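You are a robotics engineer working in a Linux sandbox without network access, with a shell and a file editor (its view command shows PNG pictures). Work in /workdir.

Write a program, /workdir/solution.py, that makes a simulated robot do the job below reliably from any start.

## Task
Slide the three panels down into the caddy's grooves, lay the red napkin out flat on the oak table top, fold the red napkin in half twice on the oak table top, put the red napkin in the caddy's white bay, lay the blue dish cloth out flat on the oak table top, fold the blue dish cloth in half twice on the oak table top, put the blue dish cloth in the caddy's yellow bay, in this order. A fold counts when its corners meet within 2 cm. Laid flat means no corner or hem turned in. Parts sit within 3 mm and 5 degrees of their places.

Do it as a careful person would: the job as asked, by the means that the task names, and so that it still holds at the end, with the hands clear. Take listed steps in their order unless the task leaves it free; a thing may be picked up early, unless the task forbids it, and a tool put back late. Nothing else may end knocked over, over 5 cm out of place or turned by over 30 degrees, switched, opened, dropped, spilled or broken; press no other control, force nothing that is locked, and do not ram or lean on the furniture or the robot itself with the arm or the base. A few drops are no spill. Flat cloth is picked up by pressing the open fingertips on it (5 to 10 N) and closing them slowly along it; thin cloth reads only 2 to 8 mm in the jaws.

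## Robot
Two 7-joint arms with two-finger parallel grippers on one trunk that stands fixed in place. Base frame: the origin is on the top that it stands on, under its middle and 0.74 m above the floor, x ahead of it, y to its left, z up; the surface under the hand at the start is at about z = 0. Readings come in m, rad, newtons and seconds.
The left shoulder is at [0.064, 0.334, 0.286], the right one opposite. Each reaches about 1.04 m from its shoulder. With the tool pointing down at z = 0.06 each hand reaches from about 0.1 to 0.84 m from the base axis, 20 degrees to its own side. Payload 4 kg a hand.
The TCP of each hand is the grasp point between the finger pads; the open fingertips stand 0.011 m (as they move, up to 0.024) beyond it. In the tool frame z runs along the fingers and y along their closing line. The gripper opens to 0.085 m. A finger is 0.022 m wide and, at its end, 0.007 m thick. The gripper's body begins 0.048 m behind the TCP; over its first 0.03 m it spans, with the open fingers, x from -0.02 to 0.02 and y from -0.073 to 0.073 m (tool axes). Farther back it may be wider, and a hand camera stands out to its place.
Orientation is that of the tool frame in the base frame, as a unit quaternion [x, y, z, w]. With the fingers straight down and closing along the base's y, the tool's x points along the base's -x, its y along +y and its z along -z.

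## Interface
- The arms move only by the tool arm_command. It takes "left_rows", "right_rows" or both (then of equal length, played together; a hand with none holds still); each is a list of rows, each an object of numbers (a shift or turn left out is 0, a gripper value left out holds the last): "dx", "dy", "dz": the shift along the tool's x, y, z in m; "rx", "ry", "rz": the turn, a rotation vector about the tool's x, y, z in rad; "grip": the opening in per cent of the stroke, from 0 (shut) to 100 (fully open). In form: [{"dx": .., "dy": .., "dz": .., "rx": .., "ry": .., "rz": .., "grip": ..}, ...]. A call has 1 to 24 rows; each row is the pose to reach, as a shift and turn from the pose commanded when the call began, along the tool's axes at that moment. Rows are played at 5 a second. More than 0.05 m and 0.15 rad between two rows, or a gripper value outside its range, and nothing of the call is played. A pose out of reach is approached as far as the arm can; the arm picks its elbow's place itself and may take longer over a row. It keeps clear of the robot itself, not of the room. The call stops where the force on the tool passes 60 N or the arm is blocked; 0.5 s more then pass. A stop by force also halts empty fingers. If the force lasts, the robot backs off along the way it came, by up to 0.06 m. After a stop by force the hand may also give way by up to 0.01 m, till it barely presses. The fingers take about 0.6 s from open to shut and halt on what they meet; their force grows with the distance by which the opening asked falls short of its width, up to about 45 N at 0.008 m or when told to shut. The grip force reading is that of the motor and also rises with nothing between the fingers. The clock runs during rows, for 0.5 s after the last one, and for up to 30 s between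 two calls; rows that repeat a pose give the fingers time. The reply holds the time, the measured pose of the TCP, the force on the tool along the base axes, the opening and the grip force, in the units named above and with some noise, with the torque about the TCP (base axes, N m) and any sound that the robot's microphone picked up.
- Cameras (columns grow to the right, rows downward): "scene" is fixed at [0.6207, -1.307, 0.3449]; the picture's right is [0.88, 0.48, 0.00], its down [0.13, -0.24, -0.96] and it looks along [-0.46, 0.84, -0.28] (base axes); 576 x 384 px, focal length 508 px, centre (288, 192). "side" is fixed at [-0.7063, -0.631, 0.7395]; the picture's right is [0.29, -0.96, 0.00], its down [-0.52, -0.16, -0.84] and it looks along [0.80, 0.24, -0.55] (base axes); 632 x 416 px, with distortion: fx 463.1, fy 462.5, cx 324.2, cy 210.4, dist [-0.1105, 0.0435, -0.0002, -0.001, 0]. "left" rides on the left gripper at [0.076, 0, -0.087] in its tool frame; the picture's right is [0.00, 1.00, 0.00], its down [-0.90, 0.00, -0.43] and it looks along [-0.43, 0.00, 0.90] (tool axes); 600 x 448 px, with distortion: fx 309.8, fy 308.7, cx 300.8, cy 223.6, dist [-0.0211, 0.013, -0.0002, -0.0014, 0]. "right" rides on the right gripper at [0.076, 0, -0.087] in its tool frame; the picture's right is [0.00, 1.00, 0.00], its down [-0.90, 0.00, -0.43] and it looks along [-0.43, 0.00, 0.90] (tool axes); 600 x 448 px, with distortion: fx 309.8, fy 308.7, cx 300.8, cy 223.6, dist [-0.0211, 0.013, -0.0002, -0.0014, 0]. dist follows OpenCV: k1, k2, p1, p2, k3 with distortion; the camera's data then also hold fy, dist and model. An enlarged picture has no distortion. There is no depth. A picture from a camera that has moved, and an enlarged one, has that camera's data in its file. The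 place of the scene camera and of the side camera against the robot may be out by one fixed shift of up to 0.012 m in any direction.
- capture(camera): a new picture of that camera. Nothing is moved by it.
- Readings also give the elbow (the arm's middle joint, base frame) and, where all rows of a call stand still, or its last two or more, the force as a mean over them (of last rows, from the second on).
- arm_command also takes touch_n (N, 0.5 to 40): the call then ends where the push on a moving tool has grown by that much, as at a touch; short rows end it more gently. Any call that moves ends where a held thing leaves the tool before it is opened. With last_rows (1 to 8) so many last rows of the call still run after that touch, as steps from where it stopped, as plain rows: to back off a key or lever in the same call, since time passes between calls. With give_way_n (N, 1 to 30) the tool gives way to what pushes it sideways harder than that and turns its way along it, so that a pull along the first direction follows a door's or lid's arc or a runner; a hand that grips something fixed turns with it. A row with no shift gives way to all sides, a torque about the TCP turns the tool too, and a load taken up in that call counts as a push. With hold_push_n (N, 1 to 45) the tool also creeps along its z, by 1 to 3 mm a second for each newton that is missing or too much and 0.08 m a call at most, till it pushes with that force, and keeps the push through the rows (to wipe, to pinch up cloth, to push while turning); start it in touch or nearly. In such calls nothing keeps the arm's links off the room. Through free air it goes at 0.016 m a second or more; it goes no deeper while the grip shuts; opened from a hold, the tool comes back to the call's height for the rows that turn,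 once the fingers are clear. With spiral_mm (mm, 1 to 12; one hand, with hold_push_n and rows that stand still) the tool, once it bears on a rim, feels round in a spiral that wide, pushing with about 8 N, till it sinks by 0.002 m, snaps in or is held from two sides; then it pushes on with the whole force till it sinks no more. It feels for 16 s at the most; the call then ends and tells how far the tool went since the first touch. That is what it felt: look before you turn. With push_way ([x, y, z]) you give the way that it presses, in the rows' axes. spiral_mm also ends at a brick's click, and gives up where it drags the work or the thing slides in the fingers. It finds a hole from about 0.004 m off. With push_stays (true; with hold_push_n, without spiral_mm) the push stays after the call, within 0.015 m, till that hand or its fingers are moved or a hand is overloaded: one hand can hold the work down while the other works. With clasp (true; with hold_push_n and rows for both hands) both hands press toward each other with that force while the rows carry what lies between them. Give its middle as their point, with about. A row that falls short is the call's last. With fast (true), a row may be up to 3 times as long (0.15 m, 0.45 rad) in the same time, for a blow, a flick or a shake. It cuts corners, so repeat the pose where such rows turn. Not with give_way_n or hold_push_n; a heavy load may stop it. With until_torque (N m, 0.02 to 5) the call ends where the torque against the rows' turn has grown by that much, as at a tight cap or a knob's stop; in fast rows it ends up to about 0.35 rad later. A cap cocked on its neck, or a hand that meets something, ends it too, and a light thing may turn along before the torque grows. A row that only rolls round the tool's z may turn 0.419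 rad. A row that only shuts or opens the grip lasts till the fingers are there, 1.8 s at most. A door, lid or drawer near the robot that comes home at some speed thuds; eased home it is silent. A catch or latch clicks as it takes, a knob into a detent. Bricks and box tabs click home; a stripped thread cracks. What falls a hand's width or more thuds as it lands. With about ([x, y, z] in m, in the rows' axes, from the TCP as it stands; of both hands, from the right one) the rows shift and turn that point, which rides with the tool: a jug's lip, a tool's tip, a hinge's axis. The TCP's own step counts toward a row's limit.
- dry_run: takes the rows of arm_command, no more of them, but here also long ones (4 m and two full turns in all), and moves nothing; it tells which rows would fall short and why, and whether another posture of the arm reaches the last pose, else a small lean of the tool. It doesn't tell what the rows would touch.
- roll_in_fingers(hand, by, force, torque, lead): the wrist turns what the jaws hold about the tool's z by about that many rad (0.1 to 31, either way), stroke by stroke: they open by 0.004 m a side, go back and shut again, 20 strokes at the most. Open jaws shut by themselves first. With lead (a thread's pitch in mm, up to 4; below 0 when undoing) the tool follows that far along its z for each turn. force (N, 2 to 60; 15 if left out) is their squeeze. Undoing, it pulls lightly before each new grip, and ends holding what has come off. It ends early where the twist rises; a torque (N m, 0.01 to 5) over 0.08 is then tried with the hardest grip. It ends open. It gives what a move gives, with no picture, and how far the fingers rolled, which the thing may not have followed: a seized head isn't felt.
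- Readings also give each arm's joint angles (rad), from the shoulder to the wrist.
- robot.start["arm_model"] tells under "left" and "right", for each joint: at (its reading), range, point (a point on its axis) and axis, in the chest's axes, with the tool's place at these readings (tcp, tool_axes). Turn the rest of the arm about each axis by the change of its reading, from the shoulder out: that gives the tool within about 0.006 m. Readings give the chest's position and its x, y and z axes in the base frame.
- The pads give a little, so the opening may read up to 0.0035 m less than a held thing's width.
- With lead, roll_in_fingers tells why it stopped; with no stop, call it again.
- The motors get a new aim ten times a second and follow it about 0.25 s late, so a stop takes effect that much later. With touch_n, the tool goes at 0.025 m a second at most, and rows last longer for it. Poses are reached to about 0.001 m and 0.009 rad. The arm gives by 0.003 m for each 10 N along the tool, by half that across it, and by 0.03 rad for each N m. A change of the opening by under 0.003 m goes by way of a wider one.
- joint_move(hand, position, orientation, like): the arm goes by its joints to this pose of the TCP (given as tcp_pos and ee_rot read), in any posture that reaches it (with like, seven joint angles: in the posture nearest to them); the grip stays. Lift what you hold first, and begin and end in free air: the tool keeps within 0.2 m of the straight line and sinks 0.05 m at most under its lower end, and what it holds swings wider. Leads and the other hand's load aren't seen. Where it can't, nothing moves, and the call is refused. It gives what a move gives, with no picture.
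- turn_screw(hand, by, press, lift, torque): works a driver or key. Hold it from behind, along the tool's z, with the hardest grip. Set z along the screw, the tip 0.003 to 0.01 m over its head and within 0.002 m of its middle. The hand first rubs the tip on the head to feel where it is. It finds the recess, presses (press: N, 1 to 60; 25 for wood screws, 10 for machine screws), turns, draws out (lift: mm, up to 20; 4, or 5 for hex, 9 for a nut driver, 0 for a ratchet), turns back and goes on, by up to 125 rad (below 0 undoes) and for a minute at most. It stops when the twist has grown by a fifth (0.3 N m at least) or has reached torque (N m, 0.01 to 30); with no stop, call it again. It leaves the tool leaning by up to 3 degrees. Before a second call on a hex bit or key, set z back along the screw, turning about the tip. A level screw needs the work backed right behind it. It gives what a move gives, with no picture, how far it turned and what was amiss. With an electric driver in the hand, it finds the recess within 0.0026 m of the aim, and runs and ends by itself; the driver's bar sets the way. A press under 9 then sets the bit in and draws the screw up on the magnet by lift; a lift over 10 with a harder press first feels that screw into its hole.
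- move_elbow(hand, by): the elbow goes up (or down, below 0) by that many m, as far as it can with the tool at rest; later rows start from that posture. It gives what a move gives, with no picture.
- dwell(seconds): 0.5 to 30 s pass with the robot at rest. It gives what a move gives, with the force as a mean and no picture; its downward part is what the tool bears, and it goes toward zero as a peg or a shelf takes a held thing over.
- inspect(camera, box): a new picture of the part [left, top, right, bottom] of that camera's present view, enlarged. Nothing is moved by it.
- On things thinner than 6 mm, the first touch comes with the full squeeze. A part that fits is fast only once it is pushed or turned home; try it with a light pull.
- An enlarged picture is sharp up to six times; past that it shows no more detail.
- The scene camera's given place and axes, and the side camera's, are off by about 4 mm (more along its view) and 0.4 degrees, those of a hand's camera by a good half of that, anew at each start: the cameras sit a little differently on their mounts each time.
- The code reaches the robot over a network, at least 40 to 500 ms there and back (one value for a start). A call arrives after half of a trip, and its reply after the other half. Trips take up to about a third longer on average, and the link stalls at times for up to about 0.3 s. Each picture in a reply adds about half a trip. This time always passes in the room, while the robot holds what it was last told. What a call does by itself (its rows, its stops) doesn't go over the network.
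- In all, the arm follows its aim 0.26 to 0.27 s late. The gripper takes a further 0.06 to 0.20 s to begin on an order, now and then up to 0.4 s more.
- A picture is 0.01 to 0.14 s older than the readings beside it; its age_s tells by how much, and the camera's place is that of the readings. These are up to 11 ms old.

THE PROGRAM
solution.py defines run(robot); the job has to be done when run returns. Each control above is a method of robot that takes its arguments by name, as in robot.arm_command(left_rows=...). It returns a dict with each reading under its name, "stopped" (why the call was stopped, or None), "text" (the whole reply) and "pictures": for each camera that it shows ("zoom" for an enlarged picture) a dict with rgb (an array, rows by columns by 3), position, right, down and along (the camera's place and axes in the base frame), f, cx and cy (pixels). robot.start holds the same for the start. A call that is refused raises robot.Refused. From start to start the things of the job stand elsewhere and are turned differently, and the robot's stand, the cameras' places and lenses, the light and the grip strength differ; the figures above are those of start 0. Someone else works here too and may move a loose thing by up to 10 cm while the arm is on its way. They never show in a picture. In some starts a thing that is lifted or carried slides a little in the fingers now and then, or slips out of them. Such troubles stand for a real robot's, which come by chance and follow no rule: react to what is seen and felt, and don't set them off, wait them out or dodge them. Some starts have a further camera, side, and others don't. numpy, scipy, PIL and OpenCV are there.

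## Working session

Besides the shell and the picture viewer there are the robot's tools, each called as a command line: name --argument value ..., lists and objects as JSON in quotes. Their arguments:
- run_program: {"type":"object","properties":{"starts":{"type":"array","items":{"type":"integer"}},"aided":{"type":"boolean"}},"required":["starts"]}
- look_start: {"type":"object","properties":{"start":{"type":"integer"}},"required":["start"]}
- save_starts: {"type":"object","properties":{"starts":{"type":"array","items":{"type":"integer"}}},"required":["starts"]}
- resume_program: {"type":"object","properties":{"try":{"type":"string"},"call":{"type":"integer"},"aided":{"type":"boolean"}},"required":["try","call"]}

Start 0 reads:
clock: 0.0
left_tcp_pos: [0.3761, -0.0058, 0.3496]
left_ee_rot: [0.0, 1.0, 0.0, 0.0]
left_ft_force: [0.6, 0.4, 0.4]
left_ft_torque: [0.04, -0.02, -0.03]
left_gripper_width: 0.0854
left_grip_force: 0.2
left_joint angles: [0.798, 0.36, -0.023, 1.278, 0.007, 1.504, 2.321]
left_elbow: [0.1665, 0.2287, 0.6804]
right_tcp_pos: [0.3864, -0.5839, 0.3503]
right_ee_rot: [0.0, 1.0, 0.0, 0.0]
right_ft_force: [0.1, -0.4, 0.5]
right_ft_torque: [0.02, 0.02, 0.04]
right_gripper_width: 0.0853
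right_grip_force: 0.0
right_joint angles: [-0.386, 0.244, 0.37, 1.449, -0.089, 1.464, -2.386]
right_elbow: [0.1539, -0.3772, 0.6947]
chest position: [0.0002, -0.0, 0.2858]
chest axes: [[1.0, 0.0, 0.0], [0.0, 1.0, 0.0], [0.0, 0.0, 1.0]]
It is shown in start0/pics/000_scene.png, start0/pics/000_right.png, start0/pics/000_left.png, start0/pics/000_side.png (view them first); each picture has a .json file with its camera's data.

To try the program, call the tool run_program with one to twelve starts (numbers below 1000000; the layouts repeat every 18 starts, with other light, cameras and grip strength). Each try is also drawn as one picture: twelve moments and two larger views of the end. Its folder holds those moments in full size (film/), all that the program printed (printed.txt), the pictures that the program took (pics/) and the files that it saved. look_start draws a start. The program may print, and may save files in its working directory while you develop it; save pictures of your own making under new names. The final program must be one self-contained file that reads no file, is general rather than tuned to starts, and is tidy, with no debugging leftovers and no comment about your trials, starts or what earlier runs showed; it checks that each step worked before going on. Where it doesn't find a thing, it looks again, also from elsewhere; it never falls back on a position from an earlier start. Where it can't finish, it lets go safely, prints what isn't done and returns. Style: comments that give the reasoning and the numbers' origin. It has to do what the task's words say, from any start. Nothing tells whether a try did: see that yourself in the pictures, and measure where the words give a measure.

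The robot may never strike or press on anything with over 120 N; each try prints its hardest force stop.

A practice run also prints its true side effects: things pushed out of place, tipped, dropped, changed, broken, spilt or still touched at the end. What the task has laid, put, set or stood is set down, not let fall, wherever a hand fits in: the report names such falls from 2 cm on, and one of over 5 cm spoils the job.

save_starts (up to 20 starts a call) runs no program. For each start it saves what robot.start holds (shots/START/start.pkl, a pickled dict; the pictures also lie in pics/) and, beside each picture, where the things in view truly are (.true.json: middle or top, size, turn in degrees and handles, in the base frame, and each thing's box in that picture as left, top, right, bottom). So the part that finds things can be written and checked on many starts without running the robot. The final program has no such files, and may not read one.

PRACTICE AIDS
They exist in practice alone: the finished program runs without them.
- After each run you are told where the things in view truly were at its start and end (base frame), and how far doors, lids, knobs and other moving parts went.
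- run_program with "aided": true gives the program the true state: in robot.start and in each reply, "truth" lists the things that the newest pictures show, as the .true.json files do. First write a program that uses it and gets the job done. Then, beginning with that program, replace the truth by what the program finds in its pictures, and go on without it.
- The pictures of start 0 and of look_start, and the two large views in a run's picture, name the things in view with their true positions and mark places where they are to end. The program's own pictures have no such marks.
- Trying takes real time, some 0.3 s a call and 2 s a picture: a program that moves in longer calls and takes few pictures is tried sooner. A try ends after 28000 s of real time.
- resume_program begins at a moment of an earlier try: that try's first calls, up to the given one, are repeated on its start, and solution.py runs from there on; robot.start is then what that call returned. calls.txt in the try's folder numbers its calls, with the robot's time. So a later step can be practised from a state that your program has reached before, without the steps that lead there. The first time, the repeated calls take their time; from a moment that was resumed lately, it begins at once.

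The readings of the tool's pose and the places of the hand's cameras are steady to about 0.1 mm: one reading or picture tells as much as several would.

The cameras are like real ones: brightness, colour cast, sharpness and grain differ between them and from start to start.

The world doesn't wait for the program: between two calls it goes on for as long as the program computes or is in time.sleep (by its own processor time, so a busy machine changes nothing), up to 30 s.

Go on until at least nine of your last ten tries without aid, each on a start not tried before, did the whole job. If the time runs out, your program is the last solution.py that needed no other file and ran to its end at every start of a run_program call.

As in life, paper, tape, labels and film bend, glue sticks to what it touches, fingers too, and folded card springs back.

```bash
cd /workdir; ls -laR . | head -50; nproc; free -g; python3 -c "import numpy, scipy, cv2, PIL; print(numpy.__version__, scipy.__version__, cv2.__version__, PIL.__version__)"; pip list 2>/dev/null
```

```text
.:
total 16
drwxr-xr-x  4 agent agent 4096 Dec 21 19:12 .
drwxr-xr-x 22 root  root  4096 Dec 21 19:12 ..
drwxr-xr-x  2 agent agent 4096 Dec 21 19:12 pics
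drwxr-xr-x  3 agent agent 4096 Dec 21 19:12 start0

./pics:
total 8
drwxr-xr-x 2 agent agent 4096 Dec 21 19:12 .
drwxr-xr-x 4 agent agent 4096 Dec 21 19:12 ..

./start0:
total 12
drwxr-xr-x 3 agent agent 4096 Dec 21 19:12 .
drwxr-xr-x 4 agent agent 4096 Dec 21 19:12 ..
drwxr-xr-x 2 agent agent 4096 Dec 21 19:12 pics

./start0/pics:
total 1220
drwxr-xr-x 2 agent agent   4096 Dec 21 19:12 .
drwxr-xr-x 3 agent agent   4096 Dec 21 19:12 ..
-rw-r--r-- 1 agent agent    277 Jan  1  1970 000_left.json
-rw-r--r-- 1 agent agent 284744 Jan  1  1970 000_left.png
-rw-r--r-- 1 agent agent    276 Jan  1  1970 000_right.json
-rw-r--r-- 1 agent agent 299533 Jan  1  1970 000_right.png
-rw-r--r-- 1 agent agent    192 Jan  1  1970 000_scene.json
-rw-r--r-- 1 agent agent 292412 Jan  1  1970 000_scene.png
-rw-r--r-- 1 agent agent    277 Jan  1  1970 000_side.json
-rw-r--r-- 1 agent agent 338465 Jan  1  1970 000_side.png
2
               total        used        free      shared  buff/cache   available
Mem:               3           0           3           0           0           3
Swap:              0           0           0
2.3.5 1.16.1 4.12.0 12.3.0
```

View /workdir/start0/pics/000_scene.png

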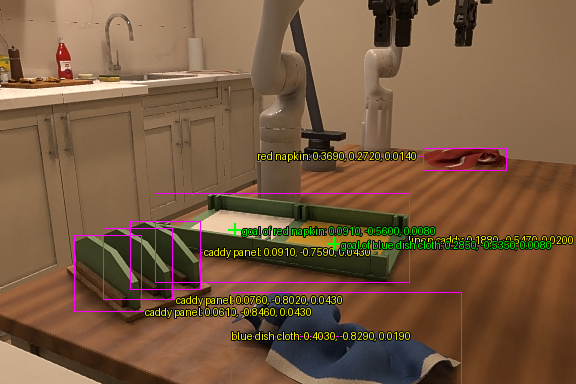

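View /workdir/start0/pics/000_right.png

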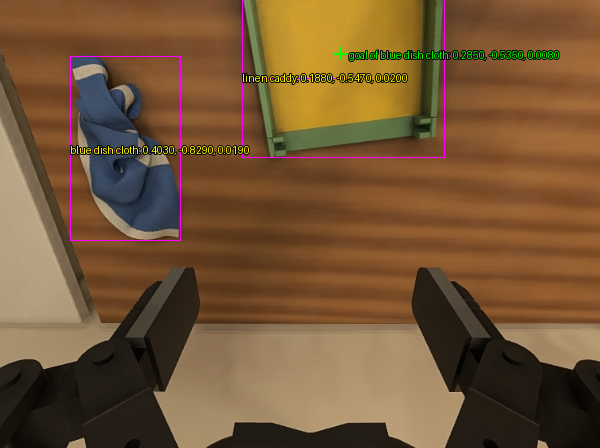

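View /workdir/start0/pics/000_left.png

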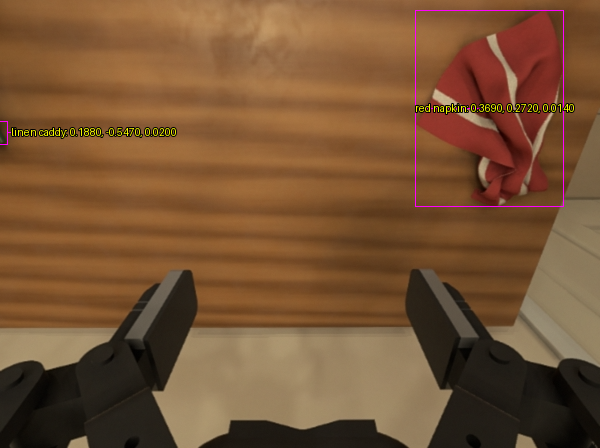

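View /workdir/start0/pics/000_side.png

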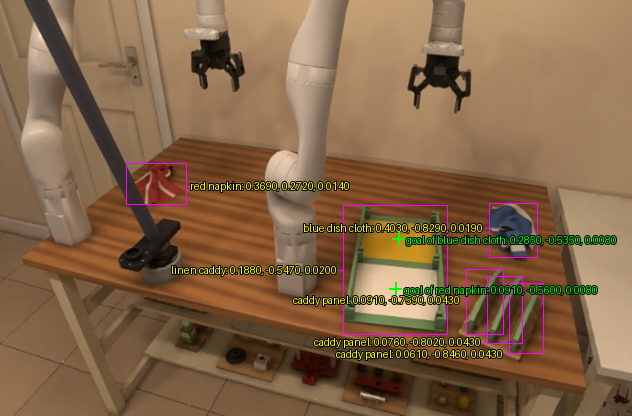

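save_starts --starts '[0,1,2,3,4,5,6,7,8,9,10,11,12,13,14,15,16,17]'

```text
shots/0: start.pkl, pics/000_scene.true.json, pics/000_right.true.json, pics/000_left.true.json, pics/000_side.true.json
shots/1: start.pkl, pics/000_scene.true.json, pics/000_right.true.json, pics/000_left.true.json, pics/000_side.true.json
shots/2: start.pkl, pics/000_scene.true.json, pics/000_right.true.json, pics/000_left.true.json, pics/000_side.true.json
shots/3: start.pkl, pics/000_scene.true.json, pics/000_right.true.json, pics/000_left.true.json, pics/000_side.true.json
shots/4: start.pkl, pics/000_scene.true.json, pics/000_right.true.json, pics/000_left.true.json, pics/000_side.true.json
shots/5: start.pkl, pics/000_scene.true.json, pics/000_right.true.json, pics/000_left.true.json, pics/000_side.true.json
shots/6: start.pkl, pics/000_scene.true.json, pics/000_right.true.json, pics/000_left.true.json, pics/000_side.true.json
shots/7: start.pkl, pics/000_scene.true.json, pics/000_right.true.json, pics/000_left.true.json, pics/000_side.true.json
shots/8: start.pkl, pics/000_scene.true.json, pics/000_right.true.json, pics/000_left.true.json, pics/000_side.true.json
shots/9: start.pkl, pics/000_scene.true.json, pics/000_right.true.json, pics/000_left.true.json, pics/000_side.true.json
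shots/10: start.pkl, pics/000_scene.true.json, pics/000_right.true.json, pics/000_left.true.json, pics/000_side.true.json
shots/11: start.pkl, pics/000_scene.true.json, pics/000_right.true.json, pics/000_left.true.json, pics/000_side.true.json
shots/12: start.pkl, pics/000_scene.true.json, pics/000_right.true.json, pics/000_left.true.json, pics/000_side.true.json
shots/13: start.pkl, pics/000_scene.true.json, pics/000_right.true.json, pics/000_left.true.json, pics/000_side.true.json
shots/14: start.pkl, pics/000_scene.true.json, pics/000_right.true.json, pics/000_left.true.json, pics/000_side.true.json
shots/15: start.pkl, pics/000_scene.true.json, pics/000_right.true.json, pics/000_left.true.json, pics/000_side.true.json
shots/16: start.pkl, pics/000_scene.true.json, pics/000_right.true.json, pics/000_left.true.json, pics/000_side.true.json
shots/17: start.pkl, pics/000_scene.true.json, pics/000_right.true.json, pics/000_left.true.json, pics/000_side.true.json
```

```bash
cd /workdir; cat start0/pics/*.json
```

```text
{"position": [0.3004, -0.0054, 0.4375], "right": [0.0017, 1.0, -0.0016], "down": [0.9026, -0.0007, 0.4307], "along": [0.4307, -0.0022, -0.9026], "f": 309.8, "cx": 300.8, "cy": 223.6, "fy": 308.7, "dist": [-0.0211, 0.013, -0.0002, -0.0014, 0], "model": "radial", "age_s": 0.038}{"position": [0.3095, -0.5836, 0.4374], "right": [0.0017, 1.0, -0.0015], "down": [0.9024, -0.0009, 0.4308], "along": [0.4308, -0.002, -0.9024], "f": 309.8, "cx": 300.8, "cy": 223.6, "fy": 308.7, "dist": [-0.0211, 0.013, -0.0002, -0.0014, 0], "model": "radial", "age_s": 0.045}{"position": [0.6207, -1.307, 0.3449], "right": [0.8773, 0.48, 0.0], "down": [0.1328, -0.2426, -0.961], "along": [-0.4613, 0.843, -0.2766], "f": 507.8, "cx": 288.0, "cy": 192.0, "age_s": 0.04}{"position": [-0.7063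, -0.631, 0.7395], "right": [0.2868, -0.958, 0.0], "down": [-0.5229, -0.1565, -0.8379], "along": [0.8027, 0.2403, -0.5458], "f": 463.1, "cx": 324.2, "cy": 210.4, "fy": 462.5, "dist": [-0.1105, 0.0435, -0.0002, -0.001, 0], "model": "radial", "age_s": 0.039}
```

```bash
cd /workdir; ls shots/0 shots/0/pics; cat shots/0/pics/000_scene.true.json; echo; cat shots/0/pics/000_right.true.json; echo; python3 -c "
import pickle
d=pickle.load(open('shots/0/start.pkl','rb'))
for k,v in d.items():
    if k=='pictures':
        for c,p in v.items(): print(c,{a:(b if a!='rgb' else b.shape) for a,b in p.items()})
    else: print(k,v)
"
```

```text
shots/0:
pics
start.pkl

shots/0/pics:
000_left.json
000_left.png
000_left.true.json
000_right.json
000_right.png
000_right.true.json
000_scene.json
000_scene.png
000_scene.true.json
000_side.json
000_side.png
000_side.true.json
{"time_s": 0.0, "things": [{"name": "linen caddy", "centre": [0.188, -0.547, 0.02], "size": [0.214, 0.418, 0.04], "yaw": -83.0, "tilt": 0, "foot_top_z": [0.0, 0.04], "box": [155, 193, 409, 282]}, {"name": "caddy panel", "centre": [0.091, -0.759, 0.043], "size": [0.196, 0.009, 0.065], "yaw": -19.0, "tilt": 0, "foot_top_z": [0.01, 0.075], "box": [130, 221, 200, 289]}, {"name": "caddy panel", "centre": [0.076, -0.802, 0.043], "size": [0.196, 0.009, 0.065], "yaw": -19.0, "tilt": 0, "foot_top_z": [0.01, 0.075], "box": [103, 228, 172, 299]}, {"name": "caddy panel", "centre": [0.061, -0.846, 0.043], "size": [0.196, 0.009, 0.065], "yaw": -19.0, "tilt": 0, "foot_top_z": [0.01, 0.075], "box": [74, 235, 141, 311]}, {"name": "red napkin", "centre": [0.369, 0.272, 0.014], "corners": [[0.23, 0.28, 0.011], [0.359, 0.152, 0.002], [0.472, 0.267, 0.006], [0.447, 0.348, 0.01]], "top_z": 0.045, "box": [423, 148, 506, 170]}, {"name": "oak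 table top", "top": [0.33, -0.28, 0.0], "size": [1.34, 0.78], "yaw": 90.0}, {"name": "caddy's white bay", "top": [0.091, -0.56, 0.008], "size": [0.192, 0.183], "yaw": -83.0}, {"name": "blue dish cloth", "centre": [0.403, -0.829, 0.019], "corners": [[0.292, -0.831, 0.011], [0.292, -0.862, 0.021], [0.512, -0.869, 0.02], [0.545, -0.782, 0.001]], "top_z": 0.054, "box": [231, 292, 461, 384]}, {"name": "caddy's yellow bay", "top": [0.285, -0.535, 0.008], "size": [0.192, 0.183], "yaw": -83.0}]}
{"time_s": 0.0, "things": [{"name": "linen caddy", "centre": [0.188, -0.547, 0.02], "size": [0.214, 0.418, 0.04], "yaw": -83.0, "tilt": 0, "foot_top_z": [0.0, 0.04], "box": [242, -2, 444, 157]}, {"name": "caddy panel", "centre": [0.091, -0.759, 0.043], "size": [0.196, 0.009, 0.065], "yaw": -19.0, "tilt": 0, "foot_top_z": [0.01, 0.075]}, {"name": "caddy panel", "centre": [0.076, -0.802, 0.043], "size": [0.196, 0.009, 0.065], "yaw": -19.0, "tilt": 0, "foot_top_z": [0.01, 0.075]}, {"name": "caddy panel", "centre": [0.061, -0.846, 0.043], "size": [0.196, 0.009, 0.065], "yaw": -19.0, "tilt": 0, "foot_top_z": [0.01, 0.075]}, {"name": "red napkin", "centre": [0.369, 0.272, 0.014], "corners": [[0.23, 0.28, 0.011], [0.359, 0.152, 0.002], [0.472, 0.267, 0.006], [0.447, 0.348, 0.01]], "top_z": 0.045}, {"name": "oak table top", "top": [0.33, -0.28, 0.0], "size": [1.34, 0.78], "yaw": 90.0}, {"name": "caddy's white bay", "top": [0.091, -0.56, 0.008], "size": [0.192, 0.183], "yaw": -83.0}, {"name": "blue dish cloth", "centre": [0.403, -0.829, 0.019], "corners": [[0.292, -0.831, 0.011], [0.292, -0.862, 0.021], [0.512, -0.869, 0.02], [0.545, -0.782, 0.001]], "top_z": 0.054, "box": [70, 56, 180, 240]}, {"name": "caddy's yellow bay", "top": [0.285, -0.535, 0.008], "size": [0.192, 0.183], "yaw": -83.0}]}
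stopped None
text clock: 0.0
left_tcp_pos: [0.3761, -0.0058, 0.3496]
left_ee_rot: [0.0, 1.0, 0.0, 0.0]
left_ft_force: [0.6, 0.4, 0.4]
left_ft_torque: [0.04, -0.02, -0.03]
left_gripper_width: 0.0854
left_grip_force: 0.2
left_joint angles: [0.798, 0.36, -0.023, 1.278, 0.007, 1.504, 2.321]
left_elbow: [0.1665, 0.2287, 0.6804]
right_tcp_pos: [0.3864, -0.5839, 0.3503]
right_ee_rot: [0.0, 1.0, 0.0, 0.0]
right_ft_force: [0.1, -0.4, 0.5]
right_ft_torque: [0.02, 0.02, 0.04]
right_gripper_width: 0.0853
right_grip_force: 0.0
right_joint angles: [-0.386, 0.244, 0.37, 1.449, -0.089, 1.464, -2.386]
right_elbow: [0.1539, -0.3772, 0.6947]
chest position: [0.0002, -0.0, 0.2858]
chest axes: [[1.0, 0.0, 0.0], [0.0, 1.0, 0.0], [0.0, 0.0, 1.0]]
clock 0.0
left_tcp_pos [0.3761, -0.0058, 0.3496]
left_ee_rot [0.0, 1.0, 0.0, 0.0]
left_ft_force [0.6, 0.4, 0.4]
left_ft_torque [0.04, -0.02, -0.03]
left_gripper_width 0.0854
left_grip_force 0.2
left_joint angles [0.798, 0.36, -0.023, 1.278, 0.007, 1.504, 2.321]
left_elbow [0.1665, 0.2287, 0.6804]
right_tcp_pos [0.3864, -0.5839, 0.3503]
right_ee_rot [0.0, 1.0, 0.0, 0.0]
right_ft_force [0.1, -0.4, 0.5]
right_ft_torque [0.02, 0.02, 0.04]
right_gripper_width 0.0853
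right_grip_force 0.0
right_joint angles [-0.386, 0.244, 0.37, 1.449, -0.089, 1.464, -2.386]
right_elbow [0.1539, -0.3772, 0.6947]
chest position [0.0002, -0.0, 0.2858]
chest axes [[1.0, 0.0, 0.0], [0.0, 1.0, 0.0], [0.0, 0.0, 1.0]]
scene {'position': array([ 0.6207, -1.307 ,  0.3449]), 'right': array([0.8773, 0.48  , 0.    ]), 'down': array([ 0.1328, -0.2426, -0.961 ]), 'along': array([-0.4613,  0.843 , -0.2766]), 'f': 507.8, 'cx': 288.0, 'cy': 192.0, 'age_s': 0.04, 'rgb': (384, 576, 3)}
right {'position': array([ 0.3095, -0.5836,  0.4374]), 'right': array([ 0.0017,  1.    , -0.0015]), 'down': array([ 9.024e-01, -9.000e-04,  4.308e-01]), 'along': array([ 0.4308, -0.002 , -0.9024]), 'f': 309.8, 'cx': 300.8, 'cy': 223.6, 'fy': 308.7, 'dist': array([-0.0211,  0.013 , -0.0002, -0.0014,  0.    ]), 'model': 'radial', 'age_s': 0.045, 'rgb': (448, 600, 3)}
left {'position': array([ 0.3004, -0.0054,  0.4375]), 'right': array([ 0.0017,  1.    , -0.0016]), 'down': array([ 9.026e-01, -7.000e-04,  4.307e-01]), 'along': array([ 0.4307, -0.0022, -0.9026]), 'f': 309.8, 'cx': 300.8, 'cy': 223.6, 'fy': 308.7, 'dist': array([-0.0211,  0.013 , -0.0002, -0.0014,  0.    ]), 'model': 'radial', 'age_s': 0.038, 'rgb': (448, 600, 3)}
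side {'position': array([-0.7063, -0.631 ,  0.7395]), 'right': array([ 0.2868, -0.958 ,  0.    ]), 'down': array([-0.5229, -0.1565, -0.8379]), 'along': array([ 0.8027,  0.2403, -0.5458]), 'f': 463.1, 'cx': 324.2, 'cy': 210.4, 'fy': 462.5, 'dist': array([-0.1105,  0.0435, -0.0002, -0.001 ,  0.    ]), 'model': 'radial', 'age_s': 0.039, 'rgb': (416, 632, 3)}
arm_model {'left': {'at': [0.79831, 0.35901, -0.02217, 1.27776, 0.00768, 1.50465, 2.32199], 'range': [[-3.05433, 3.05433], [-2.19911, 2.19911], [-3.05433, 3.05433], [0.03491, 2.53073], [-3.05433, 3.05433], [-2.04204, 2.04204], [-3.05433, 3.05433]], 'point': [[0.06, 0.33, -0.1283], [0.0638, 0.3338, 0.0], [0.12, 0.2853, 0.197], [0.1669, 0.228, 0.394], [0.3042, 0.0716, 0.3803], [0.3762, -0.0058, 0.3733], [0.3761, -0.0059, 0.2059]], 'axis': [[0.0, 0.0, -1.0], [0.7162, 0.6979, 0.0], [0.2452, -0.2517, 0.9362], [0.7305, 0.6829, -0.0078], [0.681, -0.7293, -0.0659], [0.7309, 0.6825, 0.0], [0.0001, -0.0001, -1.0]], 'slides': [False, False, False, False, False, False, False], 'tcp': [0.3761, -0.0059, 0.0638], 'tool_axes': [[-1.0, 0.0001, -0.0001], [0.0001, 1.0, -0.0001], [0.0001, -0.0001, -1.0]]}, 'right': {'at': [-0.38554, 0.2447, 0.37036, 1.4488, -0.08849, 1.46433, -2.38639], 'range': [[-3.05433, 3.05433], [-2.19911, 2.19911], [-3.05433, 3.05433], [0.03491, 2.53073], [-3.05433, 3.05433], [-2.04204, 2.04204], [-3.05433, 3.05433]], 'point': [[0.06, -0.33, -0.1283], [0.058, -0.335, 0.0], [0.1028, -0.3601, 0.2042], [0.1543, -0.3746, 0.4077], [0.3095, -0.512, 0.385], [0.3863, -0.584, 0.3738], [0.3865, -0.5839, 0.2063]], 'axis': [[0.0, 0.0, 1.0], [0.3761, 0.9266, 0.0], [-0.2245, 0.0911, -0.9702], [0.676, 0.7316, -0.0877], [-0.724, 0.6816, 0.1061], [0.6855, 0.7281, 0.0001], [-0.0002, 0.0, 1.0]], 'slides': [False, False, False, False, False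, False, False], 'tcp': [0.3865, -0.5839, 0.0643], 'tool_axes': [[-1.0, 0.0001, -0.0002], [0.0001, 1.0, 0.0], [0.0002, 0.0, -1.0]]}}
```

```bash
cd /workdir; mkdir -p dev/v; python3 -c "
import cv2, numpy as np
for cam,sz in (('scene',(480,320)),('side',(480,320))):
    ims=[]
    for s in range(18):
        im=cv2.imread(f'shots/{s}/pics/000_{cam}.png'); print(s,cam,im.shape if im is not None else None)
        im=cv2.resize(im,sz) if im is not None else np.zeros((sz[1],sz[0],3),np.uint8)
        cv2.putText(im,str(s),(5,25),0,0.8,(0,255,255),2); ims.append(im)
    ims+= [np.zeros_like(ims[0])]*2
    cv2.imwrite(f'dev/v/{cam}_all.jpg',np.vstack([np.hstack(ims[i*4:i*4+4]) for i in range(5)]))
"
```

```text
0 scene (384, 576, 3)
1 scene (384, 576, 3)
2 scene (384, 576, 3)
3 scene (384, 576, 3)
4 scene (384, 576, 3)
5 scene (384, 576, 3)
6 scene (384, 576, 3)
7 scene (384, 576, 3)
8 scene (384, 576, 3)
9 scene (384, 576, 3)
10 scene (384, 576, 3)
11 scene (384, 576, 3)
12 scene (384, 576, 3)
13 scene (384, 576, 3)
14 scene (384, 576, 3)
15 scene (384, 576, 3)
16 scene (384, 576, 3)
17 scene (384, 576, 3)
0 side (416, 632, 3)
1 side (416, 632, 3)
2 side (416, 632, 3)
3 side (416, 632, 3)
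4 side (416, 632, 3)
5 side (416, 632, 3)
6 side (416, 632, 3)
7 side (416, 632, 3)
8 side (416, 632, 3)
9 side (416, 632, 3)
10 side (416, 632, 3)
11 side (416, 632, 3)
12 side (416, 632, 3)
13 side (416, 632, 3)
14 side (416, 632, 3)
15 side (416, 632, 3)
16 side (416, 632, 3)
17 side (416, 632, 3)
```

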